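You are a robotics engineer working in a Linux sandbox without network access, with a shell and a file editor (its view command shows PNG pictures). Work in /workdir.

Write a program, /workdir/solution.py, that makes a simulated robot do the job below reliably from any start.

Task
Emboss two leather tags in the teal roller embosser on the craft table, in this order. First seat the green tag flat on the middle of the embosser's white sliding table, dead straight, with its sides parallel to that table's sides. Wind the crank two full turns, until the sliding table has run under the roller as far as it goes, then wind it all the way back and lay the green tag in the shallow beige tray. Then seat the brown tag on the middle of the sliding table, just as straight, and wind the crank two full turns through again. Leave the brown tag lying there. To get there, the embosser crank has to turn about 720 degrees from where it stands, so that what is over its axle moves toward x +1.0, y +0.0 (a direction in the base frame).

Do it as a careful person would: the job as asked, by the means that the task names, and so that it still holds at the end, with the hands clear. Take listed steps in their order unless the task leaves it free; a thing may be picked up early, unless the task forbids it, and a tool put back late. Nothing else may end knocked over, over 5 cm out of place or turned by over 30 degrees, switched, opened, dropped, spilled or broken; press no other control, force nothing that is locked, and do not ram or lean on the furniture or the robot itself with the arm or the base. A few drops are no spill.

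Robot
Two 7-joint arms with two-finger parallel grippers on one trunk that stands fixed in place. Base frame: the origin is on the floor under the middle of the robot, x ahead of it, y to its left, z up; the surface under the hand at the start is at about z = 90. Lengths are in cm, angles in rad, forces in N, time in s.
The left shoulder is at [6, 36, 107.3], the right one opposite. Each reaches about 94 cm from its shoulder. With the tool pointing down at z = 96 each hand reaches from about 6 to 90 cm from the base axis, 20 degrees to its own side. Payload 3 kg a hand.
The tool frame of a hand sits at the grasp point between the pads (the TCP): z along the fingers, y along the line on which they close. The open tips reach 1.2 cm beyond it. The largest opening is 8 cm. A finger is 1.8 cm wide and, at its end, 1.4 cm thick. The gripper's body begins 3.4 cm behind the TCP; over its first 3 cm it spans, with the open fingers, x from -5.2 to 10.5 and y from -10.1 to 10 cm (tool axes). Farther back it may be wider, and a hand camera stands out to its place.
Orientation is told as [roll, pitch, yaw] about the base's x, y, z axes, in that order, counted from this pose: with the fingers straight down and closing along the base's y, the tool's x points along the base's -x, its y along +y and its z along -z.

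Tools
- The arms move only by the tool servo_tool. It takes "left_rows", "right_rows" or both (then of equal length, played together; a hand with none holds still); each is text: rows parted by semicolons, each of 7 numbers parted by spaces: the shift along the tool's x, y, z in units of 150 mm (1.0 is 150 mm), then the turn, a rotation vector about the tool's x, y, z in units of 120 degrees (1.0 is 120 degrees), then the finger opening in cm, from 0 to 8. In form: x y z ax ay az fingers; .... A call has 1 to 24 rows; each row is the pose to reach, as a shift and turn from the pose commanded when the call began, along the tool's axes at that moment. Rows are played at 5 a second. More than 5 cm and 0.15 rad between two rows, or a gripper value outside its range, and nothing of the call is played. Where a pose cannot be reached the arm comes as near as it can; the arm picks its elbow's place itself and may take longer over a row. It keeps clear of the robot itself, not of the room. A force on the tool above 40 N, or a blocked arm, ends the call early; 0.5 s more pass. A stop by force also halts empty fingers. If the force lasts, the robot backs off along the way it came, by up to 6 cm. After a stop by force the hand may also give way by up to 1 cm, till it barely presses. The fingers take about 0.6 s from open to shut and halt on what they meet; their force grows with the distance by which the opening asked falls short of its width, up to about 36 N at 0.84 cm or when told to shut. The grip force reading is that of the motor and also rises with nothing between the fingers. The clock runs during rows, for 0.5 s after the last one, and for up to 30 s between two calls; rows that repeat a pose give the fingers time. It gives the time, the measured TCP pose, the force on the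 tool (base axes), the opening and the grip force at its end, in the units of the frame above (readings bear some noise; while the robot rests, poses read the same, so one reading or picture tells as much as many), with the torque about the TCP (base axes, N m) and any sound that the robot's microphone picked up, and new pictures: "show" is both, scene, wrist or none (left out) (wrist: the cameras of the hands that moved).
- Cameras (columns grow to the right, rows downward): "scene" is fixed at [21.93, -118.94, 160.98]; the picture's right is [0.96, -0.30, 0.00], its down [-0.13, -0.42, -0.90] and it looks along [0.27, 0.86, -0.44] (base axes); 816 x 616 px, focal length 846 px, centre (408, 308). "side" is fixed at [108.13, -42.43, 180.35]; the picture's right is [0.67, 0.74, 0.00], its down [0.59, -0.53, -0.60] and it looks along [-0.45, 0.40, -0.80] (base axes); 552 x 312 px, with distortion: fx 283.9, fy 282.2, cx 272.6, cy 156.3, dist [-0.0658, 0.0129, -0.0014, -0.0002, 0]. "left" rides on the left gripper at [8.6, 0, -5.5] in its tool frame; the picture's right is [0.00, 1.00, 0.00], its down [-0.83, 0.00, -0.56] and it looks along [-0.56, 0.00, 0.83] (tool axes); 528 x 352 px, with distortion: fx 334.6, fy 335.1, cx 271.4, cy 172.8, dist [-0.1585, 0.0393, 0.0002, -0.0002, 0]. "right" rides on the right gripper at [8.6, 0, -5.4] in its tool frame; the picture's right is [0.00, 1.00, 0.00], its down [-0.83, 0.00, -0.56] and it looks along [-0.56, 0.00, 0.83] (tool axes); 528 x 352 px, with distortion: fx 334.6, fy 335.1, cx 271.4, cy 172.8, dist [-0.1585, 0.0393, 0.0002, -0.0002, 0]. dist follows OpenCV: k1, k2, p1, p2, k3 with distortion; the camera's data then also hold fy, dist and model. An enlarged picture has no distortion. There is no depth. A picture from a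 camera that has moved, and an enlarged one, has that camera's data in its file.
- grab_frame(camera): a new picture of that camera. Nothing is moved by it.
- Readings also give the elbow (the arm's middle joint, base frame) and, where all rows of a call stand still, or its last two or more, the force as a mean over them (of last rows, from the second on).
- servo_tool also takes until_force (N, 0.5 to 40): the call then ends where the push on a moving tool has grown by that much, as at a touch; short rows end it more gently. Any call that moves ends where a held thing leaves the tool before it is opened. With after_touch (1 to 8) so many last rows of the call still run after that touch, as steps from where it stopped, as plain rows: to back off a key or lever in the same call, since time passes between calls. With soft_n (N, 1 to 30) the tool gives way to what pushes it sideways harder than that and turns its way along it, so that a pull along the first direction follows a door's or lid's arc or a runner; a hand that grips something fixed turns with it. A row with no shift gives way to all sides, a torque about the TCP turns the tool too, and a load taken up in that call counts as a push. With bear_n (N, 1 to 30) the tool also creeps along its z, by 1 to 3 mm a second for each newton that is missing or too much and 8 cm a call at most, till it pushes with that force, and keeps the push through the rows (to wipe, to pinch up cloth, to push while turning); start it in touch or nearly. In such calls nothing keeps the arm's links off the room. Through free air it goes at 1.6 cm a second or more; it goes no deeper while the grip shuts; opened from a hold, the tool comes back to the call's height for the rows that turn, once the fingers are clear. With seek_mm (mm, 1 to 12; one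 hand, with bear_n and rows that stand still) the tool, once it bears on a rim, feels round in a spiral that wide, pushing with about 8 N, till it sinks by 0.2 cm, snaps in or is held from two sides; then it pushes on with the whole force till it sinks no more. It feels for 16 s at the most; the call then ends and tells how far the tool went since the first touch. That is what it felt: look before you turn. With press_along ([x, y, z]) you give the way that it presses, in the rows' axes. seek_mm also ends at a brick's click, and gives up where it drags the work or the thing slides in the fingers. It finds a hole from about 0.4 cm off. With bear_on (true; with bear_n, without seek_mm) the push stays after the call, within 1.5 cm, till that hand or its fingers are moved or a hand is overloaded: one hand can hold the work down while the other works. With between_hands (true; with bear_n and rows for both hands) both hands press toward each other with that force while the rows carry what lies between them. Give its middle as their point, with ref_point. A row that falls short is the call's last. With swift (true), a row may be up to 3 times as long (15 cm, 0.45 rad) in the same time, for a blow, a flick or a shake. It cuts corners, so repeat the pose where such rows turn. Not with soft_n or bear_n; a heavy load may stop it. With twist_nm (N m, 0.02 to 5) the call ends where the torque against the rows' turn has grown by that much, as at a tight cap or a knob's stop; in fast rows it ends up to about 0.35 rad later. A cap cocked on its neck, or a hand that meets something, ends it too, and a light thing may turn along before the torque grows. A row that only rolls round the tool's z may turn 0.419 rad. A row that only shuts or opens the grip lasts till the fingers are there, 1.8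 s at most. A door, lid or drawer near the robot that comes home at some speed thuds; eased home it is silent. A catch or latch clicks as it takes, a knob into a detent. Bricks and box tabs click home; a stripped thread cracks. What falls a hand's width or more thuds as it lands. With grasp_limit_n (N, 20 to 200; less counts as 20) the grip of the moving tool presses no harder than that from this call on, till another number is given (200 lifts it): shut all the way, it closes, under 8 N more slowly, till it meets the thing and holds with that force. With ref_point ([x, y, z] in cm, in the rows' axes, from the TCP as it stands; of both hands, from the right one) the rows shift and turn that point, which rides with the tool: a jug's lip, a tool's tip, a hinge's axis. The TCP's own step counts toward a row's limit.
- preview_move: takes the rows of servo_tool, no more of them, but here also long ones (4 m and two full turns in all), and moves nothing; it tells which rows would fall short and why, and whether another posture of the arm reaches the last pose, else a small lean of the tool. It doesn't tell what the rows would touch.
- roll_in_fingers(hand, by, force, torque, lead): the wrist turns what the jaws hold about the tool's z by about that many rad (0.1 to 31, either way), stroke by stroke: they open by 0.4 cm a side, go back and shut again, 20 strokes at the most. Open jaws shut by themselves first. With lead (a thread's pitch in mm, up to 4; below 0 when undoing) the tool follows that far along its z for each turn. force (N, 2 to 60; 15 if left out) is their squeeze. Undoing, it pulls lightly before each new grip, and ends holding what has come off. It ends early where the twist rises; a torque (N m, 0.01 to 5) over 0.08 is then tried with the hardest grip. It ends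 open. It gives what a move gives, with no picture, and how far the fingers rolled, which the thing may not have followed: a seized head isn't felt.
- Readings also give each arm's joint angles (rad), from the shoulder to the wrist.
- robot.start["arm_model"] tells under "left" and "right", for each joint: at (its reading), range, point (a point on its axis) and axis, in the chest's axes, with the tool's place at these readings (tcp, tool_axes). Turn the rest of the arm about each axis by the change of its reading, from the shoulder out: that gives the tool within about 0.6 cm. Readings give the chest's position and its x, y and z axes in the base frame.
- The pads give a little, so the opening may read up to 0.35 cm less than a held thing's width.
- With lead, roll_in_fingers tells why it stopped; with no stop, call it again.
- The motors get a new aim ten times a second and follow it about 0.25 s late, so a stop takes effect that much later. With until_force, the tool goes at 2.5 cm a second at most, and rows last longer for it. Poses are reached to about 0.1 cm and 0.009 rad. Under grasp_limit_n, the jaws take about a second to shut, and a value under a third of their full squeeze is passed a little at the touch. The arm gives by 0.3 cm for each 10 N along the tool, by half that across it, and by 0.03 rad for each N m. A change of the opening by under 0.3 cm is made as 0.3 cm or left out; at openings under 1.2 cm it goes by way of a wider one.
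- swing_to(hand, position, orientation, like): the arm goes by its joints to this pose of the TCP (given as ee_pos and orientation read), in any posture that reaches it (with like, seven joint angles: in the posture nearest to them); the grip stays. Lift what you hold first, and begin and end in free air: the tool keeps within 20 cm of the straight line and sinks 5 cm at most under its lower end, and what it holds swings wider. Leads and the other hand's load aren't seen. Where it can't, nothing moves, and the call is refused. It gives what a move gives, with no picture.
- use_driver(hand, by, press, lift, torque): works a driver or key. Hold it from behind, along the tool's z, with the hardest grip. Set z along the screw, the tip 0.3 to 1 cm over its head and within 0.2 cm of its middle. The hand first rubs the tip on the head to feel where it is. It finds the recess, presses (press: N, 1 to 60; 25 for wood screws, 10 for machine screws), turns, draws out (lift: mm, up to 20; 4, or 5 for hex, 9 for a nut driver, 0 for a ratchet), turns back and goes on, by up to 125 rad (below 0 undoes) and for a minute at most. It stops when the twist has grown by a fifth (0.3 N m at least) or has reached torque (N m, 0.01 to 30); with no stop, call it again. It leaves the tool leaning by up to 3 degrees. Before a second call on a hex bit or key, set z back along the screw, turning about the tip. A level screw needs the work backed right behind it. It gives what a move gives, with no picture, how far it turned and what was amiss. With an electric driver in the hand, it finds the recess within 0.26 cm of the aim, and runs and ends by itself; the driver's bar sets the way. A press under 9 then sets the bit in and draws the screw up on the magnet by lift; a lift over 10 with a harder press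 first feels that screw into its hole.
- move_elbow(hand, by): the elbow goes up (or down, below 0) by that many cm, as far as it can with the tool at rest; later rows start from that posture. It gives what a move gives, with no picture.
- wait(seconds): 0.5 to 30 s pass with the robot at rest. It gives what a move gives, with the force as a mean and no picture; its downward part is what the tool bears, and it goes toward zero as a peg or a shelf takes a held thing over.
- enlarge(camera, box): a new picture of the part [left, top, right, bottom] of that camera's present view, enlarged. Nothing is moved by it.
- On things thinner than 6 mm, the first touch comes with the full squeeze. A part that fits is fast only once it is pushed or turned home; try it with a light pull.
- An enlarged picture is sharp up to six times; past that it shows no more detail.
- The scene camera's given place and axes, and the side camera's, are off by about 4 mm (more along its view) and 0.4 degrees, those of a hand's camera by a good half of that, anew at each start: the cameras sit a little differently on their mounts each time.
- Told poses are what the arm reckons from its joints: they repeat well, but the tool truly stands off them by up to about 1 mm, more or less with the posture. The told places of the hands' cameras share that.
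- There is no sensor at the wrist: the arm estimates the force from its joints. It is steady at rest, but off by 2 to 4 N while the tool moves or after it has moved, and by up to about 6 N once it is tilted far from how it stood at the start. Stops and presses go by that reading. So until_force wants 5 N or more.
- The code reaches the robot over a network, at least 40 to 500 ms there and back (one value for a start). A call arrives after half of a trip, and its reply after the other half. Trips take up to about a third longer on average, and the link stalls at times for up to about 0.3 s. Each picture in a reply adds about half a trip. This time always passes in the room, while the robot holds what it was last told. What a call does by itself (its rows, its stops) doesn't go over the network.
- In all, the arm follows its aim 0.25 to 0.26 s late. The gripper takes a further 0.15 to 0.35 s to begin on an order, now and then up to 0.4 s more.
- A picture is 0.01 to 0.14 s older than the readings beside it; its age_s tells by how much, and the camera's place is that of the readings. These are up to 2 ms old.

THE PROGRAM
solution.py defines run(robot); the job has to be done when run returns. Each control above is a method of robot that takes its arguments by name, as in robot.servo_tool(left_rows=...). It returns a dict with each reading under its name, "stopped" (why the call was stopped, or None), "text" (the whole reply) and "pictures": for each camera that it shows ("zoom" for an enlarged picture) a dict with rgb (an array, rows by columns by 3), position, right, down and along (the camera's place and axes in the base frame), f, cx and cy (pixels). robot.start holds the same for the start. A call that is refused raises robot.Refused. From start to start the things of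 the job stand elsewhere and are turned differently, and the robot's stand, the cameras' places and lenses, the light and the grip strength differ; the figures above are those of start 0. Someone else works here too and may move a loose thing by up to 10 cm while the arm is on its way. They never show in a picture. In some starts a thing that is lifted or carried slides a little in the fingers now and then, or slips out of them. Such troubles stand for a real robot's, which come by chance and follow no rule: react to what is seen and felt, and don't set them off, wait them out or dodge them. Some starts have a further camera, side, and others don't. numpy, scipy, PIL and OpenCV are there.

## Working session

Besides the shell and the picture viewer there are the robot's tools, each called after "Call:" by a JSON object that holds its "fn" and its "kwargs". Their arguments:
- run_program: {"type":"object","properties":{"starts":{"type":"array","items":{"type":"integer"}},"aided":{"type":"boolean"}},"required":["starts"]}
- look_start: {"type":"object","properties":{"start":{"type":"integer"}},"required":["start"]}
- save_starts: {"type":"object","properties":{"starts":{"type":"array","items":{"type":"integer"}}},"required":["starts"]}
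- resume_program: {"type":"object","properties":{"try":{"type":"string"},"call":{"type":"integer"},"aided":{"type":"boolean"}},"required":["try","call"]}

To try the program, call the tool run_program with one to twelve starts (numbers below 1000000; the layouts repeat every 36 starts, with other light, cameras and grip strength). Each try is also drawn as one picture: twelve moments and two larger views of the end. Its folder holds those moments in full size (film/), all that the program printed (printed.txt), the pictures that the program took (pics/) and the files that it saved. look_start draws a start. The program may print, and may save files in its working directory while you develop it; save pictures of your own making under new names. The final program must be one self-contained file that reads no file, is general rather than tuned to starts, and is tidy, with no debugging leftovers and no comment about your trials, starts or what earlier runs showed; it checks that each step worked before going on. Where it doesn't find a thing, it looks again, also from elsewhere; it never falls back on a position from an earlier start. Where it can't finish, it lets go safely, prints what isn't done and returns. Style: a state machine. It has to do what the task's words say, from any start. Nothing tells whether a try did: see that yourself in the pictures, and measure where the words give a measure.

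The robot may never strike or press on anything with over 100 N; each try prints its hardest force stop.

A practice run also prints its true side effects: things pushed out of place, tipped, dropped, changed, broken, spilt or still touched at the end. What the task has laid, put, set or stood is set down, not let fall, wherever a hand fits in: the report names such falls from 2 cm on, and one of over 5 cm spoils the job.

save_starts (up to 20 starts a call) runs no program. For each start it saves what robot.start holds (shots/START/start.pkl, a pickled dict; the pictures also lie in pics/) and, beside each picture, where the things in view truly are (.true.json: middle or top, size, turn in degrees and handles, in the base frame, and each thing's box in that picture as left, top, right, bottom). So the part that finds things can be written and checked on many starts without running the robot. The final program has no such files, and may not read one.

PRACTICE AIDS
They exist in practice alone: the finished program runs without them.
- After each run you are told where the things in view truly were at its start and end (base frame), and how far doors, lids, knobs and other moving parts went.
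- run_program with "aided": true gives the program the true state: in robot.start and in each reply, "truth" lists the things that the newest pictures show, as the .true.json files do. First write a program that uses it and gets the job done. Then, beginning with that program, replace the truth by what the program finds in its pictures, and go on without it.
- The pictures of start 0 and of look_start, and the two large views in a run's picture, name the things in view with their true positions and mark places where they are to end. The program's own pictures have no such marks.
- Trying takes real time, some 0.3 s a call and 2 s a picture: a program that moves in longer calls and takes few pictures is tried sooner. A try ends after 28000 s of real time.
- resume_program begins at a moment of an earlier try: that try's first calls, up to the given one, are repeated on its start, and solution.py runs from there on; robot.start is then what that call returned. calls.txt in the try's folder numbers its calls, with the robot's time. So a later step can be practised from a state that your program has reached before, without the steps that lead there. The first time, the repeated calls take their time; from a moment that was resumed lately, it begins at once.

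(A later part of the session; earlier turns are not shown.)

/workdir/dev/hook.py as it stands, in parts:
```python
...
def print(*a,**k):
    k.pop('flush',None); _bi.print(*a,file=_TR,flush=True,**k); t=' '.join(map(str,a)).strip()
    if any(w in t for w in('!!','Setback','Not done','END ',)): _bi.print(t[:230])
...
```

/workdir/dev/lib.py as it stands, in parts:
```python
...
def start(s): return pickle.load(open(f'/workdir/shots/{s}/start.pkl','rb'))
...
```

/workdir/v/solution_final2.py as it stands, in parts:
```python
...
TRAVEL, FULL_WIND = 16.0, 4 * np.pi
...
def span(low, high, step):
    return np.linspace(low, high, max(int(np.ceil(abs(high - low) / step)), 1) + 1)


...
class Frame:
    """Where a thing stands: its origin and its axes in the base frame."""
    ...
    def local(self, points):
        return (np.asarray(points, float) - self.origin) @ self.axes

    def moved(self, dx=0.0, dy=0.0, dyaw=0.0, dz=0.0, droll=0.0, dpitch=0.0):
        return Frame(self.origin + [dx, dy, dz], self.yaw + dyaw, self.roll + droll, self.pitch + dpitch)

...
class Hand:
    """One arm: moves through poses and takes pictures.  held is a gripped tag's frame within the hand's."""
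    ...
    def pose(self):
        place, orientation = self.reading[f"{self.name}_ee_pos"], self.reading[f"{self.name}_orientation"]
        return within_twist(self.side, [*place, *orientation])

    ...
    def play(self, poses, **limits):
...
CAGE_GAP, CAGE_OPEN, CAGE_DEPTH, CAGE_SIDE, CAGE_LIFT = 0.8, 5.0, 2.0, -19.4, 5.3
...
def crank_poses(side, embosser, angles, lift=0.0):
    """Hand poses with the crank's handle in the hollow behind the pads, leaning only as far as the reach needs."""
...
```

Call:
{"fn": "run_program", "kwargs": {"starts": [216,217,219,220,223,224,225,226,227,229,230,250]}}

```text
start 216: the program ran to its end; ended at 486 s after 138 calls; force stops 0; side effects: none; picture: runs/026_start216/film.png
truly, at the start (base frame, cm): leather tag middle [68.8, 26.2, 90.2], turned 60.0 degrees; embosser table top [58.5, 0.0, 95.0], turned -90.0 degrees; embosser crank middle [70.0, -14.8, 105.3], turned to 0.0 degrees (shut 0.0, open 720.0); finished work tray top [62.4, -29.5, 90.2], turned -158.0 degrees; leather tag middle [51.1, 36.2, 90.2], turned -179.0 degrees; embosser yoke middle [70.0, 0.0, 101.2], slid to -0.0 (shut 0.0, open 0.8); finished work tray middle [62.4, -29.5, 92.0], turned -158.0 degrees; embosser roller middle [70.0, 0.0, 97.8], turned to 0.0 degrees (shut 0.0, open 360.0); embosser table middle [63.3, 0.0, 94.5], slid to 0.0 (shut 0.0, open 16.0); badge press ram middle [64.0, -57.0, 105.1], slid to -0.0 (shut 0.0, open 5.0); badge press lever middle [64.2, -63.1, 127.0], turned to -0.0 degrees (shut 0.0, open 65.0)
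truly, at the end (base frame, cm): leather tag middle [62.2, -29.0, 90.6], turned 116.0 degrees; embosser table top [74.5, 0.0, 95.0], turned -90.0 degrees; embosser crank middle [70.0, -14.8, 105.3], turned to 720.0 degrees (shut 0.0, open 720.0); finished work tray top [62.6, -28.8, 90.2], turned -157.0 degrees; leather tag middle [74.4, 0.1, 95.2], turned -90.0 degrees; badge press lever middle [64.2, -63.1, 127.0], turned to -0.0 degrees (shut 0.0, open 65.0); badge press ram middle [64.0, -57.0, 105.1], slid to -0.0 (shut 0.0, open 5.0)
truly, parts that move: embosser crank turns from 0 (shut) to 720 (open) degrees: 0 at the start, 0 to 720 on the way, 720 at the end; embosser yoke slides from 0 (shut) to 8 (open) mm: -0 at the start, -0 to 0.6 on the way, 0.6 at the end; embosser roller turns from 0 (shut) to 360 (open) degrees: 0 at the start, -2.1 to 218.3 on the way, 216.8 at the end; embosser table slides from 0 (shut) to 160 (open) mm: 0 at the start, 0 to 160 on the way, 160 at the end; badge press ram slides from 0 (shut) to 50 (open) mm: -0 at the start, -0 to -0 on the way, -0 at the end; badge press lever turns from 0 (shut) to 65 (open) degrees: -0 at the start, -0 to -0 on the way, -0 at the end; craft pen drawer slides from 0 (shut) to 368 (open) mm: 0 at the start, 0 to 0 on the way, 0 at the end
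Done: find the embosser, the tray and the tags.
The green tag lies 0.12 cm off the middle and 0.00 degrees off straight.
Done: seat the green tag on the sliding table.
Done: wind the green tag through.
Done: wind the sliding table back.
The tag is not in the fingers.
Done: lay the green tag in the tray.
The brown tag lies 0.08 cm off the middle and 0.27 degrees off straight.
Done: seat the brown tag on the sliding table.
Done: wind the brown tag through.
Done: leave the tray where it stood.
Done: take the hands clear.

start 217: the program ran to its end; ended at 396 s after 118 calls; force stops 0; side effects: none; picture: runs/026_start217/film.png
truly, at the start (base frame, cm): leather tag middle [59.6, 27.5, 90.2], turned -62.0 degrees; embosser table top [53.5, 5.0, 95.0], turned -90.0 degrees; embosser crank middle [65.0, -9.7, 105.3], turned to 0.0 degrees (shut 0.0, open 720.0); finished work tray top [47.1, -21.7, 90.2], turned -21.0 degrees; leather tag middle [39.4, 36.0, 90.2], turned 14.0 degrees; embosser yoke middle [65.0, 5.0, 101.2], slid to -0.0 (shut 0.0, open 0.8); embosser roller middle [65.0, 5.0, 97.8], turned to 0.0 degrees (shut 0.0, open 360.0); badge press ram middle [59.0, -52.0, 105.1], slid to -0.0 (shut 0.0, open 5.0); finished work tray middle [47.1, -21.7, 92.0], turned -21.0 degrees; embosser table middle [58.3, 5.0, 94.5], slid to 0.0 (shut 0.0, open 16.0)
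truly, at the end (base frame, cm): leather tag middle [47.2, -22.1, 90.6], turned 90.0 degrees; embosser table top [69.5, 5.0, 95.0], turned -90.0 degrees; embosser crank middle [65.0, -9.7, 105.3], turned to 720.0 degrees (shut 0.0, open 720.0); finished work tray top [47.1, -22.0, 90.2], turned -21.0 degrees; leather tag middle [69.3, 5.1, 95.2], turned 90.0 degrees; badge press lever middle [59.2, -58.1, 127.0], turned to -0.0 degrees (shut 0.0, open 65.0); badge press ram middle [59.0, -52.0, 105.1], slid to -0.0 (shut 0.0, open 5.0)
truly, parts that move: embosser crank turns from 0 (shut) to 720 (open) degrees: 0 at the start, 0 to 720 on the way, 720 at the end; embosser yoke slides from 0 (shut) to 8 (open) mm: -0 at the start, -0 to 0.6 on the way, 0.6 at the end; embosser roller turns from 0 (shut) to 360 (open) degrees: 0 at the start, -2.4 to 217.3 on the way, 214.8 at the end; badge press ram slides from 0 (shut) to 50 (open) mm: -0 at the start, -0 to -0 on the way, -0 at the end; embosser table slides from 0 (shut) to 160 (open) mm: 0 at the start, 0 to 160 on the way, 160 at the end; craft pen drawer slides from 0 (shut) to 368 (open) mm: 0 at the start, 0 to 0 on the way, 0 at the end; badge press lever turns from 0 (shut) to 65 (open) degrees: -0 at the start, -0 to -0 on the way, -0 at the end
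Done: find the embosser, the tray and the tags.
The green tag lies 0.16 cm off the middle and 0.40 degrees off straight.
Done: seat the green tag on the sliding table.
Done: wind the green tag through.
Done: wind the sliding table back.
Done: lay the green tag in the tray.
The brown tag lies 0.09 cm off the middle and 0.03 degrees off straight.
Done: seat the brown tag on the sliding table.
Done: wind the brown tag through.
Done: leave the tray where it stood.
Done: take the hands clear.

start 219: the program ran to its end; ended at 459 s after 144 calls; force stops 0; side effects: none; picture: runs/026_start219/film.png
truly, at the start (base frame, cm): leather tag middle [64.2, 25.9, 90.2], turned 131.0 degrees; embosser table top [53.5, 5.0, 95.0], turned -90.0 degrees; embosser crank middle [65.0, -9.7, 105.3], turned to 0.0 degrees (shut 0.0, open 720.0); finished work tray top [56.3, -19.6, 90.2], turned -5.0 degrees; leather tag middle [41.2, 38.2, 90.2], turned 9.0 degrees; embosser yoke middle [65.0, 5.0, 101.2], slid to -0.0 (shut 0.0, open 0.8); embosser roller middle [65.0, 5.0, 97.8], turned to 0.0 degrees (shut 0.0, open 360.0); embosser table middle [58.3, 5.0, 94.5], slid to 0.0 (shut 0.0, open 16.0); finished work tray middle [56.3, -19.6, 92.0], turned -5.0 degrees
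truly, at the end (base frame, cm): leather tag middle [56.5, -20.9, 90.6], turned -90.0 degrees; embosser table top [69.5, 5.0, 95.0], turned -90.0 degrees; embosser crank middle [65.0, -9.7, 105.3], turned to 720.0 degrees (shut 0.0, open 720.0); finished work tray top [56.6, -20.6, 90.2], turned -4.0 degrees; leather tag middle [69.4, 5.1, 95.2], turned 90.0 degrees; badge press lever middle [59.2, -58.1, 127.0], turned to -0.0 degrees (shut 0.0, open 65.0); badge press ram middle [59.0, -52.0, 105.1], slid to -0.0 (shut 0.0, open 5.0); badge blank middle [45.0, -74.0, 90.6], turned -90.0 degrees; badge blank middle [54.0, -74.0, 90.6], turned -90.0 degrees
truly, parts that move: embosser crank turns from 0 (shut) to 720 (open) degrees: 0 at the start, 0 to 720 on the way, 720 at the end; embosser yoke slides from 0 (shut) to 8 (open) mm: -0 at the start, -0 to 0.6 on the way, 0.6 at the end; embosser roller turns from 0 (shut) to 360 (open) degrees: 0 at the start, -2.3 to 219.1 on the way, 215.9 at the end; embosser table slides from 0 (shut) to 160 (open) mm: 0 at the start, 0 to 160 on the way, 160 at the end; badge press lever turns from 0 (shut) to 65 (open) degrees: -0 at the start, -0 to -0 on the way, -0 at the end; badge press ram slides from 0 (shut) to 50 (open) mm: -0 at the start, -0 to -0 on the way, -0 at the end; craft pen drawer slides from 0 (shut) to 368 (open) mm: 0 at the start, 0 to 0 on the way, 0 at the end
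Done: find the embosser, the tray and the tags.
The green tag lies 0.06 cm off the middle and 0.16 degrees off straight.
Done: seat the green tag on the sliding table.
Done: wind the green tag through.
Done: wind the sliding table back.
Done: lay the green tag in the tray.
The brown tag lies 0.10 cm off the middle and 0.72 degrees off straight.
The brown tag lies 0.08 cm off the middle and 0.17 degrees off straight.
Done: seat the brown tag on the sliding table.
Done: wind the brown tag through.
Done: leave the tray where it stood.
Done: take the hands clear.

start 220: the program ran to its end; ended at 473 s after 137 calls; force stops 0; side effects: none; picture: runs/026_start220/film.png
truly, at the start (base frame, cm): leather tag middle [61.6, 33.0, 90.2], turned -120.0 degrees; embosser table top [53.5, 5.0, 95.0], turned -90.0 degrees; embosser crank middle [65.0, -9.8, 105.3], turned to 0.0 degrees (shut 0.0, open 720.0); finished work tray top [53.3, -22.0, 90.2], turned 130.0 degrees; leather tag middle [42.6, 39.6, 90.2], turned 48.0 degrees; embosser yoke middle [65.0, 5.0, 101.2], slid to -0.0 (shut 0.0, open 0.8); embosser roller middle [65.0, 5.0, 97.8], turned to 0.0 degrees (shut 0.0, open 360.0); embosser table middle [58.3, 5.0, 94.5], slid to 0.0 (shut 0.0, open 16.0); finished work tray middle [53.3, -22.0, 92.0], turned 130.0 degrees
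truly, at the end (base frame, cm): leather tag middle [54.3, -23.1, 90.6], turned -115.0 degrees; embosser table top [69.5, 5.0, 95.0], turned -90.0 degrees; embosser crank middle [65.0, -9.8, 105.3], turned to 720.0 degrees (shut 0.0, open 720.0); finished work tray top [54.2, -22.8, 90.2], turned 130.0 degrees; leather tag middle [69.4, 5.0, 95.2], turned 90.0 degrees; badge press lever middle [59.2, -58.1, 127.0], turned to -0.0 degrees (shut 0.0, open 65.0); badge press ram middle [59.0, -52.0, 105.1], slid to -0.0 (shut 0.0, open 5.0)
truly, parts that move: embosser crank turns from 0 (shut) to 720 (open) degrees: 0 at the start, 0 to 720 on the way, 720 at the end; embosser yoke slides from 0 (shut) to 8 (open) mm: -0 at the start, -0 to 0.6 on the way, 0.6 at the end; embosser roller turns from 0 (shut) to 360 (open) degrees: 0 at the start, -2.3 to 219.9 on the way, 216.5 at the end; embosser table slides from 0 (shut) to 160 (open) mm: 0 at the start, 0 to 160 on the way, 160 at the end; badge press lever turns from 0 (shut) to 65 (open) degrees: -0 at the start, -0 to -0 on the way, -0 at the end; badge press ram slides from 0 (shut) to 50 (open) mm: -0 at the start, -0 to -0 on the way, -0 at the end; craft pen drawer slides from 0 (shut) to 368 (open) mm: 0 at the start, 0 to 0 on the way, 0 at the end
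Done: find the embosser, the tray and the tags.
The tag is not in the fingers.
The green tag lies 0.04 cm off the middle and 0.21 degrees off straight.
Done: seat the green tag on the sliding table.
Done: wind the green tag through.
Done: wind the sliding table back.
Done: lay the green tag in the tray.
The tag is not in the fingers.
The brown tag lies 0.04 cm off the middle and 0.10 degrees off straight.
Done: seat the brown tag on the sliding table.
Done: wind the brown tag through.
Done: leave the tray where it stood.
Done: take the hands clear.

start 223: the program ran to its end; ended at 400 s after 117 calls; force stops 0; side effects: none; picture: runs/026_start223/film.png
truly, at the start (base frame, cm): leather tag middle [76.6, 17.7, 90.2], turned -50.0 degrees; embosser table top [53.5, -5.0, 95.0], turned -90.0 degrees; embosser crank middle [65.0, -19.7, 105.3], turned to 0.0 degrees (shut 0.0, open 720.0); finished work tray top [80.8, -30.3, 90.2], turned -15.0 degrees; leather tag middle [62.5, 24.1, 90.2], turned 97.0 degrees; embosser yoke middle [65.0, -5.0, 101.2], slid to -0.0 (shut 0.0, open 0.8); embosser roller middle [65.0, -5.0, 97.8], turned to 0.0 degrees (shut 0.0, open 360.0); embosser table middle [58.3, -5.0, 94.5], slid to 0.0 (shut 0.0, open 16.0); finished work tray middle [80.8, -30.3, 92.0], turned -15.0 degrees; badge press ram middle [59.0, -62.0, 105.1], slid to -0.0 (shut 0.0, open 5.0); badge press lever middle [59.2, -68.1, 127.0], turned to -0.0 degrees (shut 0.0, open 65.0)
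truly, at the end (base frame, cm): leather tag middle [80.1, -30.5, 90.6], turned -90.0 degrees; embosser table top [69.5, -5.0, 95.0], turned -90.0 degrees; embosser crank middle [65.0, -19.7, 105.3], turned to 720.0 degrees (shut 0.0, open 720.0); finished work tray top [80.6, -30.6, 90.2], turned -15.0 degrees; leather tag middle [69.3, -5.2, 95.2], turned 90.0 degrees; badge press lever middle [59.2, -68.1, 127.0], turned to -0.0 degrees (shut 0.0, open 65.0); badge press ram middle [59.0, -62.0, 105.1], slid to -0.0 (shut 0.0, open 5.0)
truly, parts that move: embosser crank turns from 0 (shut) to 720 (open) degrees: 0 at the start, 0 to 720 on the way, 720 at the end; embosser yoke slides from 0 (shut) to 8 (open) mm: -0 at the start, -0 to 0.6 on the way, 0.6 at the end; embosser roller turns from 0 (shut) to 360 (open) degrees: 0 at the start, -2.3 to 218.9 on the way, 214.5 at the end; embosser table slides from 0 (shut) to 160 (open) mm: 0 at the start, 0 to 160 on the way, 160 at the end; badge press ram slides from 0 (shut) to 50 (open) mm: -0 at the start, -0 to -0 on the way, -0 at the end; badge press lever turns from 0 (shut) to 65 (open) degrees: -0 at the start, -0 to -0 on the way, -0 at the end; craft pen drawer slides from 0 (shut) to 368 (open) mm: 0 at the start, 0 to 0 on the way, 0 at the end
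Done: find the embosser, the tray and the tags.
The green tag lies 0.03 cm off the middle and 0.25 degrees off straight.
Done: seat the green tag on the sliding table.
Done: wind the green tag through.
Done: wind the sliding table back.
Done: lay the green tag in the tray.
The brown tag lies 0.19 cm off the middle and 0.08 degrees off straight.
Done: seat the brown tag on the sliding table.
Done: wind the brown tag through.
Done: leave the tray where it stood.
Done: take the hands clear.

start 224: the program ran to its end; ended at 454 s after 139 calls; force stops 0; side effects: none; picture: runs/026_start224/film.png
truly, at the start (base frame, cm): leather tag middle [61.6, -12.7, 90.2], turned 57.0 degrees; embosser table top [48.4, -34.3, 95.0], turned -135.0 degrees; embosser crank middle [46.1, -52.8, 105.3], turned to 0.0 degrees (shut 0.0, open 720.0); finished work tray top [30.8, -54.5, 90.2], turned -116.0 degrees; leather tag middle [62.9, 1.3, 90.2], turned -50.0 degrees; embosser yoke middle [56.6, -42.4, 101.2], slid to -0.0 (shut 0.0, open 0.8); embosser roller middle [56.6, -42.4, 97.8], turned to 0.0 degrees (shut 0.0, open 360.0); finished work tray middle [30.8, -54.5, 92.0], turned -116.0 degrees; embosser table middle [51.8, -37.7, 94.5], slid to 0.0 (shut 0.0, open 16.0); badge press ram middle [12.0, -78.5, 105.1], slid to -0.0 (shut 0.0, open 5.0)
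truly, at the end (base frame, cm): leather tag middle [32.2, -55.3, 90.6], turned 47.0 degrees; embosser table top [59.8, -45.6, 95.0], turned -135.0 degrees; embosser crank middle [46.1, -52.8, 105.3], turned to 720.0 degrees (shut 0.0, open 720.0); finished work tray top [30.5, -54.3, 90.2], turned -116.0 degrees; leather tag middle [59.7, -45.6, 95.2], turned -135.0 degrees; embosser yoke middle [56.6, -42.4, 101.3], slid to 0.06 (shut 0.0, open 0.8); embosser roller middle [56.6, -42.4, 97.9], turned to 217.8 degrees (shut 0.0, open 360.0); embosser table middle [63.1, -49.0, 94.5], slid to 16.0 (shut 0.0, open 16.0); finished work tray middle [30.5, -54.3, 92.0], turned -116.0 degrees
truly, parts that move: embosser crank turns from 0 (shut) to 720 (open) degrees: 0 at the start, 0 to 720 on the way, 720 at the end; embosser yoke slides from 0 (shut) to 8 (open) mm: -0 at the start, -0 to 0.6 on the way, 0.6 at the end; embosser roller turns from 0 (shut) to 360 (open) degrees: 0 at the start, -2.2 to 218.1 on the way, 217.8 at the end; embosser table slides from 0 (shut) to 160 (open) mm: 0 at the start, 0 to 160 on the way, 160 at the end; badge press ram slides from 0 (shut) to 50 (open) mm: -0 at the start, -0 to -0 on the way, -0 at the end; badge press lever turns from 0 (shut) to 65 (open) degrees: -0 at the start, -0 to -0 on the way, -0 at the end; craft pen drawer slides from 0 (shut) to 368 (open) mm: 0 at the start, 0 to 0 on the way, 0 at the end
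Done: find the embosser, the tray and the tags.
The green tag lies 0.05 cm off the middle and 0.00 degrees off straight.
Done: seat the green tag on the sliding table.
Done: wind the green tag through.
Setback in wind: something holds the crank back
Done: wind the sliding table back.
Done: lay the green tag in the tray.
The brown tag lies 0.05 cm off the middle and 0.42 degrees off straight.
Done: seat the brown tag on the sliding table.
Done: wind the brown tag through.
Done: leave the tray where it stood.
Done: take the hands clear.

start 225: the program ran to its end; ended at 428 s after 121 calls; force stops 0; side effects: none; picture: runs/026_start225/film.png
truly, at the start (base frame, cm): leather tag middle [69.5, 33.8, 90.2], turned 2.0 degrees; embosser table top [53.5, 5.0, 95.0], turned -90.0 degrees; embosser crank middle [65.0, -9.7, 105.3], turned to 0.0 degrees (shut 0.0, open 720.0); finished work tray top [56.8, -24.8, 90.2], turned -105.0 degrees; leather tag middle [44.5, 38.5, 90.2], turned 110.0 degrees; embosser yoke middle [65.0, 5.0, 101.2], slid to -0.0 (shut 0.0, open 0.8); embosser table middle [58.3, 5.0, 94.5], slid to 0.0 (shut 0.0, open 16.0); embosser roller middle [65.0, 5.0, 97.8], turned to 0.0 degrees (shut 0.0, open 360.0); finished work tray middle [56.8, -24.8, 92.0], turned -105.0 degrees; badge press lever middle [59.2, -58.1, 127.0], turned to -0.0 degrees (shut 0.0, open 65.0); badge press ram middle [59.0, -52.0, 105.1], slid to -0.0 (shut 0.0, open 5.0)
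truly, at the end (base frame, cm): leather tag middle [59.2, -25.0, 90.6], turned 65.0 degrees; embosser table top [69.5, 5.0, 95.0], turned -90.0 degrees; embosser crank middle [65.0, -9.7, 105.3], turned to 720.0 degrees (shut 0.0, open 720.0); finished work tray top [57.2, -24.4, 90.2], turned -105.0 degrees; leather tag middle [69.2, 5.0, 95.2], turned 90.0 degrees; badge press lever middle [59.2, -58.1, 127.0], turned to -0.0 degrees (shut 0.0, open 65.0); badge press ram middle [59.0, -52.0, 105.1], slid to -0.0 (shut 0.0, open 5.0)
truly, parts that move: embosser crank turns from 0 (shut) to 720 (open) degrees: 0 at the start, 0 to 720 on the way, 720 at the end; embosser yoke slides from 0 (shut) to 8 (open) mm: -0 at the start, -0 to 0.6 on the way, 0.6 at the end; embosser table slides from 0 (shut) to 160 (open) mm: 0 at the start, 0 to 160 on the way, 160 at the end; embosser roller turns from 0 (shut) to 360 (open) degrees: 0 at the start, -2.1 to 219.2 on the way, 213.1 at the end; badge press lever turns from 0 (shut) to 65 (open) degrees: -0 at the start, -0 to -0 on the way, -0 at the end; badge press ram slides from 0 (shut) to 50 (open) mm: -0 at the start, -0 to -0 on the way, -0 at the end; craft pen drawer slides from 0 (shut) to 368 (open) mm: 0 at the start, 0 to 0 on the way, 0 at the end
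Done: find the embosser, the tray and the tags.
The green tag lies 0.04 cm off the middle and 0.05 degrees off straight.
Done: seat the green tag on the sliding table.
Done: wind the green tag through.
Done: wind the sliding table back.
Done: lay the green tag in the tray.
The brown tag lies 0.17 cm off the middle and 0.02 degrees off straight.
Done: seat the brown tag on the sliding table.
Done: wind the brown tag through.
Done: leave the tray where it stood.
Done: take the hands clear.

start 226: the program ran to its end; ended at 535 s after 159 calls; force stops 0; side effects: none; picture: runs/026_start226/film.png
truly, at the start (base frame, cm): leather tag middle [73.3, 28.0, 90.2], turned -136.0 degrees; embosser table top [53.5, 5.0, 95.0], turned -90.0 degrees; embosser crank middle [65.0, -9.7, 105.3], turned to 0.0 degrees (shut 0.0, open 720.0); finished work tray top [55.7, -23.4, 90.2], turned -121.0 degrees; leather tag middle [49.5, 40.0, 90.2], turned 23.0 degrees; embosser yoke middle [65.0, 5.0, 101.2], slid to -0.0 (shut 0.0, open 0.8); embosser roller middle [65.0, 5.0, 97.8], turned to 0.0 degrees (shut 0.0, open 360.0); embosser table middle [58.3, 5.0, 94.5], slid to 0.0 (shut 0.0, open 16.0); badge press lever middle [59.2, -58.1, 127.0], turned to -0.0 degrees (shut 0.0, open 65.0); badge press ram middle [59.0, -52.0, 105.1], slid to -0.0 (shut 0.0, open 5.0); finished work tray middle [55.7, -23.4, 92.0], turned -121.0 degrees
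truly, at the end (base frame, cm): leather tag middle [55.0, -22.5, 90.6], turned -126.0 degrees; embosser table top [69.5, 5.0, 95.0], turned -90.0 degrees; embosser crank middle [65.0, -9.7, 105.3], turned to 720.0 degrees (shut 0.0, open 720.0); finished work tray top [55.7, -23.3, 90.2], turned -120.0 degrees; leather tag middle [69.3, 5.0, 95.2], turned 90.0 degrees; badge press lever middle [59.2, -58.1, 127.0], turned to -0.0 degrees (shut 0.0, open 65.0); badge press ram middle [59.0, -52.0, 105.1], slid to -0.0 (shut 0.0, open 5.0)
truly, parts that move: embosser crank turns from 0 (shut) to 720 (open) degrees: 0 at the start, 0 to 720 on the way, 720 at the end; embosser yoke slides from 0 (shut) to 8 (open) mm: -0 at the start, -0 to 0.6 on the way, 0.6 at the end; embosser roller turns from 0 (shut) to 360 (open) degrees: 0 at the start, -2.2 to 215.6 on the way, 215.3 at the end; embosser table slides from 0 (shut) to 160 (open) mm: 0 at the start, 0 to 160 on the way, 160 at the end; badge press lever turns from 0 (shut) to 65 (open) degrees: -0 at the start, -0 to -0 on the way, -0 at the end; badge press ram slides from 0 (shut) to 50 (open) mm: -0 at the start, -0 to -0 on the way, -0 at the end; craft pen drawer slides from 0 (shut) to 368 (open) mm: 0 at the start, 0 to 0 on the way, 0 at the end
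Done: find the embosser, the tray and the tags.
The green tag lies 0.17 cm off the middle and 0.14 degrees off straight.
Done: seat the green tag on the sliding table.
Done: wind the green tag through.
Done: wind the sliding table back.
The tag is not in the fingers.
Done: lay the green tag in the tray.
The brown tag lies 0.08 cm off the middle and 0.22 degrees off straight.
Done: seat the brown tag on the sliding table.
Done: wind the brown tag through.
Done: leave the tray where it stood.
Done: take the hands clear.

start 227: the program ran to its end; ended at 420 s after 131 calls; force stops 0; side effects: none; picture: runs/026_start227/film.png
truly, at the start (base frame, cm): leather tag middle [51.8, 34.4, 90.2], turned 120.0 degrees; embosser table top [53.5, 15.0, 95.0], turned -90.0 degrees; embosser crank middle [65.0, 0.3, 105.3], turned to 0.0 degrees (shut 0.0, open 720.0); finished work tray top [68.4, -8.7, 90.2], turned 179.0 degrees; leather tag middle [43.8, 49.1, 90.2], turned 91.0 degrees; embosser yoke middle [65.0, 15.0, 101.2], slid to -0.0 (shut 0.0, open 0.8); embosser roller middle [65.0, 15.0, 97.8], turned to 0.0 degrees (shut 0.0, open 360.0); embosser table middle [58.3, 15.0, 94.5], slid to 0.0 (shut 0.0, open 16.0); badge press lever middle [59.2, -48.1, 127.0], turned to -0.0 degrees (shut 0.0, open 65.0); finished work tray middle [68.4, -8.7, 92.0], turned 179.0 degrees; badge press ram middle [59.0, -42.0, 105.1], slid to -0.0 (shut 0.0, open 5.0)
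truly, at the end (base frame, cm): leather tag middle [68.4, -8.7, 90.6], turned -91.0 degrees; embosser table top [69.5, 15.0, 95.0], turned -90.0 degrees; embosser crank middle [65.0, 0.3, 105.3], turned to 720.0 degrees (shut 0.0, open 720.0); finished work tray top [68.6, -7.9, 90.2], turned 179.0 degrees; leather tag middle [69.4, 15.0, 95.2], turned 90.0 degrees; badge press lever middle [59.2, -48.1, 127.0], turned to -0.0 degrees (shut 0.0, open 65.0); badge press ram middle [59.0, -42.0, 105.1], slid to -0.0 (shut 0.0, open 5.0); badge blank middle [45.0, -64.0, 90.6], turned -90.0 degrees; badge blank middle [54.0, -64.0, 90.6], turned -90.0 degrees
truly, parts that move: embosser crank turns from 0 (shut) to 720 (open) degrees: 0 at the start, 0 to 720 on the way, 720 at the end; embosser yoke slides from 0 (shut) to 8 (open) mm: -0 at the start, -0 to 0.6 on the way, 0.6 at the end; embosser roller turns from 0 (shut) to 360 (open) degrees: 0 at the start, -2.2 to 220.5 on the way, 218.4 at the end; embosser table slides from 0 (shut) to 160 (open) mm: 0 at the start, 0 to 160 on the way, 160 at the end; badge press lever turns from 0 (shut) to 65 (open) degrees: -0 at the start, -0 to -0 on the way, -0 at the end; badge press ram slides from 0 (shut) to 50 (open) mm: -0 at the start, -0 to -0 on the way, -0 at the end; craft pen drawer slides from 0 (shut) to 368 (open) mm: 0 at the start, 0 to 0 on the way, 0 at the end
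Done: find the embosser, the tray and the tags.
The green tag lies 0.39 cm off the middle and 0.06 degrees off straight.
The green tag lies 0.09 cm off the middle and 0.04 degrees off straight.
Done: seat the green tag on the sliding table.
Done: wind the green tag through.
Done: wind the sliding table back.
Done: lay the green tag in the tray.
The brown tag lies 0.07 cm off the middle and 0.16 degrees off straight.
Done: seat the brown tag on the sliding table.
Done: wind the brown tag through.
Done: leave the tray where it stood.
Done: take the hands clear.

start 229: the program ran to its end; ended at 492 s after 165 calls; force stops 0; side effects: none; picture: runs/026_start229/film.png
truly, at the start (base frame, cm): leather tag middle [78.9, 10.5, 90.2], turned 33.0 degrees; embosser table top [73.5, -5.0, 95.0], turned -90.0 degrees; embosser crank middle [85.0, -19.8, 105.3], turned to 0.0 degrees (shut 0.0, open 720.0); finished work tray top [67.7, -32.1, 90.2], turned 141.0 degrees; leather tag middle [64.9, 21.8, 90.2], turned 165.0 degrees; finished work tray middle [67.7, -32.1, 92.0], turned 141.0 degrees; embosser table middle [78.3, -5.0, 94.5], slid to 0.0 (shut 0.0, open 16.0); embosser yoke middle [85.0, -5.0, 101.2], slid to -0.0 (shut 0.0, open 0.8); badge press ram middle [79.0, -62.0, 105.1], slid to -0.0 (shut 0.0, open 5.0); badge press lever middle [79.2, -68.1, 127.0], turned to -0.0 degrees (shut 0.0, open 65.0)
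truly, at the end (base frame, cm): leather tag middle [67.6, -32.1, 90.6], turned 115.0 degrees; embosser table top [89.5, -5.0, 95.0], turned -90.0 degrees; embosser crank middle [85.0, -19.8, 105.3], turned to 720.0 degrees (shut 0.0, open 720.0); finished work tray top [67.7, -31.6, 90.2], turned 142.0 degrees; leather tag middle [89.4, -4.9, 95.2], turned 90.0 degrees; badge press lever middle [79.2, -68.1, 127.0], turned to -0.0 degrees (shut 0.0, open 65.0); badge press ram middle [79.0, -62.0, 105.1], slid to -0.0 (shut 0.0, open 5.0)
truly, parts that move: embosser crank turns from 0 (shut) to 720 (open) degrees: 0 at the start, 0 to 720 on the way, 720 at the end; embosser table slides from 0 (shut) to 160 (open) mm: 0 at the start, 0 to 160 on the way, 160 at the end; embosser yoke slides from 0 (shut) to 8 (open) mm: -0 at the start, -0 to 0.6 on the way, 0.6 at the end; badge press ram slides from 0 (shut) to 50 (open) mm: -0 at the start, -0 to -0 on the way, -0 at the end; badge press lever turns from 0 (shut) to 65 (open) degrees: -0 at the start, -0 to -0 on the way, -0 at the end; embosser roller turns from 0 (shut) to 360 (open) degrees: 0 at the start, -2.4 to 220.3 on the way, 217.4 at the end; craft pen drawer slides from 0 (shut) to 368 (open) mm: 0 at the start, 0 to 0 on the way, 0 at the end
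Done: find the embosser, the tray and the tags.
The tag is not in the fingers.
The green tag lies 0.41 cm off the middle and 0.36 degrees off straight.
The green tag lies 0.03 cm off the middle and 0.70 degrees off straight.
Done: seat the green tag on the sliding table.
Done: wind the green tag through.
Done: wind the sliding table back.
The tag is not in the fingers.
The tag is not in the fingers.
Done: lay the green tag in the tray.
The brown tag lies 0.07 cm off the middle and 0.32 degrees off straight.
Done: seat the brown tag on the sliding table.
Done: wind the brown tag through.
Done: leave the tray where it stood.
Done: take the hands clear.

start 230: the program ran to its end; ended at 391 s after 115 calls; force stops 0; side effects: none; picture: runs/026_start230/film.png
truly, at the start (base frame, cm): leather tag middle [77.4, 27.4, 90.2], turned -159.0 degrees; embosser table top [53.5, 5.0, 95.0], turned -90.0 degrees; embosser crank middle [65.0, -9.8, 105.3], turned to 0.0 degrees (shut 0.0, open 720.0); finished work tray top [48.6, -22.2, 90.2], turned -127.0 degrees; leather tag middle [51.6, 39.8, 90.2], turned 91.0 degrees; embosser yoke middle [65.0, 5.0, 101.2], slid to -0.0 (shut 0.0, open 0.8); embosser roller middle [65.0, 5.0, 97.8], turned to 0.0 degrees (shut 0.0, open 360.0); embosser table middle [58.3, 5.0, 94.5], slid to 0.0 (shut 0.0, open 16.0); finished work tray middle [48.6, -22.2, 92.0], turned -127.0 degrees
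truly, at the end (base frame, cm): leather tag middle [48.2, -22.3, 90.6], turned -78.0 degrees; embosser table top [69.5, 5.0, 95.0], turned -90.0 degrees; embosser crank middle [65.0, -9.8, 105.3], turned to 720.0 degrees (shut 0.0, open 720.0); finished work tray top [48.3, -21.9, 90.2], turned -127.0 degrees; leather tag middle [69.4, 5.0, 95.2], turned 90.0 degrees; badge press lever middle [59.2, -58.1, 127.0], turned to -0.0 degrees (shut 0.0, open 65.0); badge press ram middle [59.0, -52.0, 105.1], slid to -0.0 (shut 0.0, open 5.0)
truly, parts that move: embosser crank turns from 0 (shut) to 720 (open) degrees: 0 at the start, 0 to 720 on the way, 720 at the end; embosser yoke slides from 0 (shut) to 8 (open) mm: -0 at the start, -0 to 0.6 on the way, 0.6 at the end; embosser roller turns from 0 (shut) to 360 (open) degrees: 0 at the start, -2.2 to 218.9 on the way, 216.9 at the end; embosser table slides from 0 (shut) to 160 (open) mm: 0 at the start, 0 to 160 on the way, 160 at the end; badge press lever turns from 0 (shut) to 65 (open) degrees: -0 at the start, -0 to -0 on the way, -0 at the end; badge press ram slides from 0 (shut) to 50 (open) mm: -0 at the start, -0 to -0 on the way, -0 at the end; craft pen drawer slides from 0 (shut) to 368 (open) mm: 0 at the start, 0 to 0 on the way, 0 at the end
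Done: find the embosser, the tray and the tags.
The green tag lies 0.02 cm off the middle and 0.04 degrees off straight.
Done: seat the green tag on the sliding table.
Done: wind the green tag through.
Done: wind the sliding table back.
Done: lay the green tag in the tray.
The brown tag lies 0.04 cm off the middle and 0.14 degrees off straight.
Done: seat the brown tag on the sliding table.
Done: wind the brown tag through.
Done: leave the tray where it stood.
Done: take the hands clear.

start 250: the program ran to its end; ended at 411 s after 114 calls; force stops 0; side effects: none; picture: runs/026_start250/film.png
truly, at the start (base frame, cm): leather tag middle [72.0, 58.9, 90.2], turned 146.0 degrees; embosser table top [53.5, 35.0, 95.0], turned -90.0 degrees; embosser crank middle [65.0, 20.2, 105.3], turned to 0.0 degrees (shut 0.0, open 720.0); finished work tray top [77.6, 6.2, 90.2], turned -154.0 degrees; leather tag middle [58.7, 62.9, 90.2], turned -71.0 degrees; badge press lever middle [59.2, -28.1, 127.0], turned to -0.0 degrees (shut 0.0, open 65.0); badge press ram middle [59.0, -22.0, 105.1], slid to -0.0 (shut 0.0, open 5.0); embosser yoke middle [65.0, 35.0, 101.2], slid to -0.0 (shut 0.0, open 0.8); embosser table middle [58.3, 35.0, 94.5], slid to 0.0 (shut 0.0, open 16.0); embosser roller middle [65.0, 35.0, 97.8], turned to 0.0 degrees (shut 0.0, open 360.0); finished work tray middle [77.6, 6.2, 92.0], turned -154.0 degrees
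truly, at the end (base frame, cm): leather tag middle [77.3, 6.1, 90.6], turned 102.0 degrees; embosser table top [69.5, 35.0, 95.0], turned -90.0 degrees; embosser crank middle [65.0, 20.2, 105.3], turned to 720.0 degrees (shut 0.0, open 720.0); finished work tray top [77.5, 6.3, 90.2], turned -153.0 degrees; leather tag middle [69.4, 35.0, 95.2], turned -90.0 degrees; badge press lever middle [59.2, -28.1, 127.0], turned to -0.0 degrees (shut 0.0, open 65.0); embosser yoke middle [65.0, 35.0, 101.3], slid to 0.06 (shut 0.0, open 0.8); badge press ram middle [59.0, -22.0, 105.1], slid to -0.0 (shut 0.0, open 5.0); badge blank middle [45.0, -44.0, 90.6], turned -90.0 degrees; embosser roller middle [65.0, 35.0, 97.9], turned to 215.9 degrees (shut 0.0, open 360.0); badge blank middle [54.0, -44.0, 90.6], turned -90.0 degrees; badge blank middle [63.0, -44.0, 90.6], turned -90.0 degrees
truly, parts that move: embosser crank turns from 0 (shut) to 720 (open) degrees: 0 at the start, 0 to 720 on the way, 720 at the end; badge press lever turns from 0 (shut) to 65 (open) degrees: -0 at the start, -0 to -0 on the way, -0 at the end; badge press ram slides from 0 (shut) to 50 (open) mm: -0 at the start, -0 to -0 on the way, -0 at the end; embosser yoke slides from 0 (shut) to 8 (open) mm: -0 at the start, -0 to 0.6 on the way, 0.6 at the end; embosser table slides from 0 (shut) to 160 (open) mm: 0 at the start, 0 to 160 on the way, 160 at the end; embosser roller turns from 0 (shut) to 360 (open) degrees: 0 at the start, -2.3 to 218.1 on the way, 215.9 at the end; craft pen drawer slides from 0 (shut) to 368 (open) mm: 0 at the start, 0 to 0 on the way, 0 at the end
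Done: find the embosser, the tray and the tags.
The green tag lies 0.03 cm off the middle and 0.03 degrees off straight.
Done: seat the green tag on the sliding table.
Done: wind the green tag through.
Done: wind the sliding table back.
Done: lay the green tag in the tray.
The brown tag lies 0.05 cm off the middle and 0.34 degrees off straight.
Done: seat the brown tag on the sliding table.
Done: wind the brown tag through.
Done: leave the tray where it stood.
Done: take the hands clear.
```

```bash
cd /workdir; cmp solution.py v/solution_final2.py && echo same; cut -c1-100 runs/026_start224/calls.txt | sed -n 38,80p | tr '\n' ';'
```

```text
same
38 136.9 s servo_tool;39 140.8 s servo_tool;40 141.9 s servo_tool;41 142.1 s grab_frame;42 151.2 s servo_tool;43 159.8 s servo_tool;44 168.5 s servo_tool;45 172.6 s servo_tool;46 174.5 s servo_tool;47 177.5 s servo_tool;48 182.2 s servo_tool;49 182.3 s grab_frame;50 187.4 s servo_tool;51 190.9 s servo_tool;52 192.7 s servo_tool;53 198.5 s servo_tool;54 202.4 s servo_tool;55 203.9 s servo_tool;56 204.1 s grab_frame;57 206.8 s servo_tool;58 209.8 s servo_tool;59 213.4 s servo_tool;60 213.6 s grab_frame;61 218.3 s servo_tool;62 218.4 s grab_frame;63 223.4 s servo_tool;64 227.2 s servo_tool;65 229.9 s servo_tool;66 233.4 s servo_tool;67 237.5 s servo_tool;68 239.3 s servo_tool;69 241.2 s servo_tool;70 245.3 s servo_tool;71 248.8 s servo_tool;72 248.9 s grab_frame;73 253.5 s servo_tool;74 253.7 s grab_frame;75 258.1 s servo_tool;76 258.2 s grab_frame;77 259.9 s servo_tool;78 262.6 s servo_tool;79 264.4 s servo_tool;80 266.1 s servo_tool;
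```

```bash
cd /workdir; cat > dev/probe_crank.py <<'EOF'

def run(robot):
    h=Hand(robot,'right'); h.asked_gap=CAGE_GAP; np.set_printoptions(suppress=True,precision=2,linewidth=200)
    E=Frame([56.57,-42.43,90],h.pose[5]-np.pi/2); A=span(FULL_WIND,0.2,0.13)[1:]
    d=h.pose[:3]-crank_poses(-1,E,A[71])[0,:3]; print('pose',h.pose,'d',d,robot.start['right_force'],robot.start['right_joint angles'])
    E=E.moved(d[0],d[1])
    h.play(crank_poses(-1,E,A[72:]),until_force=15,show='both'); print(h.reading['text'][:1500])
    print(E.local(h.pose[:3]),h.pose)
    r=robot.wait(seconds=1); print(r['right_force'],r['right_wrist_torque'])
EOF
cat src/*.py dev/probe_crank.py | grep -v '#DEV' > solution.py; python - <<'EOF'
import pickle
d=pickle.load(open('/workdir/shots/8/start.pkl','rb')); print([j['range'] for j in d['arm_model']['right']['joints']] if 'joints' in d['arm_model']['right'] else d['arm_model']['right'])
EOF
```

```text
{'at': [-0.16074, -0.84422, -0.10786, 2.35567, -0.08029, 1.62734, -0.23702], 'range': [[-2.86234, 2.86234], [-1.72788, 1.72788], [-2.86234, 2.86234], [0.10472, 3.03687], [-2.86234, 2.86234], [-0.57596, 3.12414], [-3.64774, 2.07694]], 'point': [[6.0, -36.0, 0.0], [6.0, -36.0, 0.0], [-17.32, -32.22, 20.99], [-12.08, -33.97, 27.12], [24.58, -43.51, 37.5], [24.58, -43.51, 37.5], [33.13, -45.57, 26.8]], 'axis': [[0.0, 0.0, 1.0], [0.16, 0.9871, 0.0], [-0.7379, 0.1196, 0.6643], [0.2296, 0.97, 0.0804], [0.9705, -0.2344, 0.0564], [0.2348, 0.9721, 0.0003], [-0.0001, 0.0004, -1.0]], 'slides': [False, False, False, False, False, False, False], 'tcp': [33.13, -45.57, 16.8], 'tool_axes': [[-1.0, 0.0, 0.0001], [0.0, 1.0, 0.0004], [-0.0001, 0.0004, -1.0]]}
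```

Call:
{"fn": "resume_program", "kwargs": {"try": "026_start224", "call": 44, "aided": true}}

```text
start 224: the program ran to its end; ended at 179 s after 2 calls; force stops 0; side effects: ready tray was pushed out of place; embosser crank is still touched; picture: runs/027_start224/film.png
truly, at the start (base frame, cm): leather tag middle [61.6, -12.7, 90.2], turned 57.0 degrees; embosser table top [48.4, -34.3, 95.0], turned -135.0 degrees; embosser crank middle [46.1, -52.8, 105.3], turned to 0.0 degrees (shut 0.0, open 720.0); finished work tray top [30.8, -54.5, 90.2], turned -116.0 degrees; leather tag middle [62.9, 1.3, 90.2], turned -50.0 degrees; embosser yoke middle [56.6, -42.4, 101.2], slid to -0.0 (shut 0.0, open 0.8); embosser roller middle [56.6, -42.4, 97.8], turned to 0.0 degrees (shut 0.0, open 360.0); finished work tray middle [30.8, -54.5, 92.0], turned -116.0 degrees; embosser table middle [51.8, -37.7, 94.5], slid to 0.0 (shut 0.0, open 16.0); badge press ram middle [12.0, -78.5, 105.1], slid to -0.0 (shut 0.0, open 5.0)
truly, at the end (base frame, cm): leather tag middle [48.6, -34.4, 95.2], turned 45.0 degrees; embosser table top [48.7, -34.6, 95.0], turned -135.0 degrees; embosser crank middle [47.0, -53.7, 105.1], turned to 16.9 degrees (shut 0.0, open 720.0); finished work tray top [23.8, -52.0, 90.2], turned -117.0 degrees; leather tag middle [62.9, 1.3, 90.2], turned -50.0 degrees; embosser yoke middle [56.6, -42.4, 101.2], slid to -0.0 (shut 0.0, open 0.8); embosser roller middle [56.6, -42.4, 97.8], turned to -2.2 degrees (shut 0.0, open 360.0); embosser table middle [52.1, -37.9, 94.5], slid to 0.38 (shut 0.0, open 16.0); finished work tray middle [23.8, -52.0, 92.0], turned -117.0 degrees; felt pen middle [67.3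, -82.6, 90.8], turned -132.0 degrees; felt pen middle [69.8, -80.1, 90.8], turned -135.0 degrees; felt pen middle [64.8, -85.1, 90.8], turned -129.0 degrees; badge press ram middle [12.0, -78.5, 105.1], slid to -0.0 (shut 0.0, open 5.0)
truly, parts that move: embosser crank turns from 0 (shut) to 720 (open) degrees: 0 at the start, 0 to 720 on the way, 16.9 at the end; embosser yoke slides from 0 (shut) to 8 (open) mm: -0 at the start, -0 to 0.6 on the way, -0 at the end; embosser roller turns from 0 (shut) to 360 (open) degrees: 0 at the start, -2.2 to 218.1 on the way, -2.2 at the end; embosser table slides from 0 (shut) to 160 (open) mm: 0 at the start, 0 to 160 on the way, 3.8 at the end; badge press ram slides from 0 (shut) to 50 (open) mm: -0 at the start, -0 to -0 on the way, -0 at the end; badge press lever turns from 0 (shut) to 65 (open) degrees: -0 at the start, -0 to -0 on the way, -0 at the end; craft pen drawer slides from 0 (shut) to 368 (open) mm: 0 at the start, 0 to 0 on the way, 0 at the end
pose [ 42.11 -55.47  92.48   0.01   0.     0.79] d [-0.05 -0.01 -0.09] [-0.6, 0.3, 1.1] [0.15, -0.19, -0.67, 2.672, -0.199, 0.634, -1.136]
time_s: 177.2
left_ee_pos: [44.18, 47.82, 128.0]
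left_orientation: [-0.003, -0.004, 0.3]
left_force: [0.2, 0.8, -0.3]
left_wrist_torque: [-0.13, 0.07, 0.04]
left_finger_gap: 8.0
left_gripper_force: 0.0
left_joint angles: [0.414, -0.564, -0.501, 2.0, -0.258, 1.641, 0.262]
left_elbow: [-2.3, 43.98, 137.92]
right_ee_pos: [43.61, -57.14, 105.42]
right_orientation: [-0.002, -0.005, 0.785]
right_force: [2.2, -0.3, 2.1]
right_wrist_torque: [0.0, 0.09, 0.04]
right_finger_gap: 0.95
right_gripper_force: 0.8
right_joint angles: [0.133, -0.407, -0.613, 2.466, -0.264, 1.026, -1.087]
right_elbow: [0.4, -41.51, 139.01]
right joints allow a turn about the tool's z of: [3.316, -3.142]
chest position: [0.0, -0.02, 107.3]
chest axes: [[1.0, 0.0, 0.0], [0.0, 1.0, 0.0001], [0.0, -0.0001, 1.0]]
[  1.27 -19.52  15.42] [ 43.61 -57.14 105.42  -0.    -0.01   0.78]
[1.5, -0.3, 2.0] [0.0, 0.07, 0.04]
```

```bash
cd /workdir; cat > solution.py <<'EOF'
def run(robot):
    s = robot.start
    print(s.get("stopped"))
    print("\n".join(l for l in s.get("text", "").split("\n") if "left_" not in l and "chest" not in l)[:1200])
EOF
```

```text
(no output)
```

Call:
{"fn": "resume_program", "kwargs": {"try": "026_start224", "call": 45, "aided": true}}

```text
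start 224: the program ran to its end; ended at 173 s after 0 calls; force stops 0; side effects: ready tray was pushed out of place; picture: runs/028_start224/film.png
truly, at the start (base frame, cm): leather tag middle [61.6, -12.7, 90.2], turned 57.0 degrees; embosser table top [48.4, -34.3, 95.0], turned -135.0 degrees; embosser crank middle [46.1, -52.8, 105.3], turned to 0.0 degrees (shut 0.0, open 720.0); finished work tray top [30.8, -54.5, 90.2], turned -116.0 degrees; leather tag middle [62.9, 1.3, 90.2], turned -50.0 degrees; embosser yoke middle [56.6, -42.4, 101.2], slid to -0.0 (shut 0.0, open 0.8); embosser roller middle [56.6, -42.4, 97.8], turned to 0.0 degrees (shut 0.0, open 360.0); finished work tray middle [30.8, -54.5, 92.0], turned -116.0 degrees; embosser table middle [51.8, -37.7, 94.5], slid to 0.0 (shut 0.0, open 16.0); badge press ram middle [12.0, -78.5, 105.1], slid to -0.0 (shut 0.0, open 5.0)
truly, at the end (base frame, cm): leather tag middle [50.3, -36.1, 95.2], turned 45.0 degrees; embosser table top [50.4, -36.2, 95.0], turned -135.0 degrees; embosser crank middle [48.7, -55.4, 98.7], turned to 122.9 degrees (shut 0.0, open 720.0); finished work tray top [23.8, -52.0, 90.2], turned -117.0 degrees; leather tag middle [62.9, 1.3, 90.2], turned -50.0 degrees; embosser roller middle [56.6, -42.4, 97.8], turned to -2.2 degrees (shut 0.0, open 360.0); embosser yoke middle [56.6, -42.4, 101.2], slid to -0.0 (shut 0.0, open 0.8); embosser table middle [53.7, -39.6, 94.5], slid to 2.73 (shut 0.0, open 16.0); finished work tray middle [23.8, -52.0, 92.0], turned -117.0 degrees; felt pen middle [67.3, -82.6, 90.8], turned -132.0 degrees; felt pen middle [69.8, -80.1, 90.8], turned -135.0 degrees; felt pen middle [64.8, -85.1, 90.8], turned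 -129.0 degrees; badge press ram middle [12.0, -78.5, 105.1], slid to -0.0 (shut 0.0, open 5.0); printed canvas middle [87.1, -58.7, 90.1], its own corners [[64.2, -59.1, 90.2], [85.4, -80.7, 90.5], [108.9, -58.4, 90.1], [87.6, -36.9, 90.6]], 100% lying open; craft pen drawer middle [56.9, -26.2, 70.4], slid to 0.0 (shut 0.0, open 36.8)
truly, parts that move: embosser crank turns from 0 (shut) to 720 (open) degrees: 0 at the start, 0 to 194.4 on the way, 122.9 at the end; embosser yoke slides from 0 (shut) to 8 (open) mm: -0 at the start, -0 to -0 on the way, -0 at the end; embosser roller turns from 0 (shut) to 360 (open) degrees: 0 at the start, -2.2 to 0 on the way, -2.2 at the end; embosser table slides from 0 (shut) to 160 (open) mm: 0 at the start, 0 to 43.2 on the way, 27.3 at the end; badge press ram slides from 0 (shut) to 50 (open) mm: -0 at the start, -0 to -0 on the way, -0 at the end; craft pen drawer slides from 0 (shut) to 368 (open) mm: 0 at the start, 0 to 0 on the way, 0 at the end
stopped in row 10 (right hand): the force on the tool changed by as much as was asked; the commanded pose now lies on the row's line, as far along as the tool got
time_s: 172.6
right_ee_pos: [46.52, -60.13, 95.3]
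right_orientation: [-0.004, -0.005, 0.778]
right_force: [0.7, -0.5, 1.4]
right_wrist_torque: [0.14, 0.23, 0.1]
right_finger_gap: 0.93
right_gripper_force: 0.1
right_joint angles: [0.171, -0.065, -0.71, 2.468, -0.058, 0.721, -1.274]
right_elbow: [11.02, -40.6, 139.19]
right joints allow a turn about the tool's z of: [3.316, -2.967]
stopped in row 10 (right hand): the force on the tool changed by as much as was asked; the commanded pose now lies on the row's line, as far along as the tool got
```

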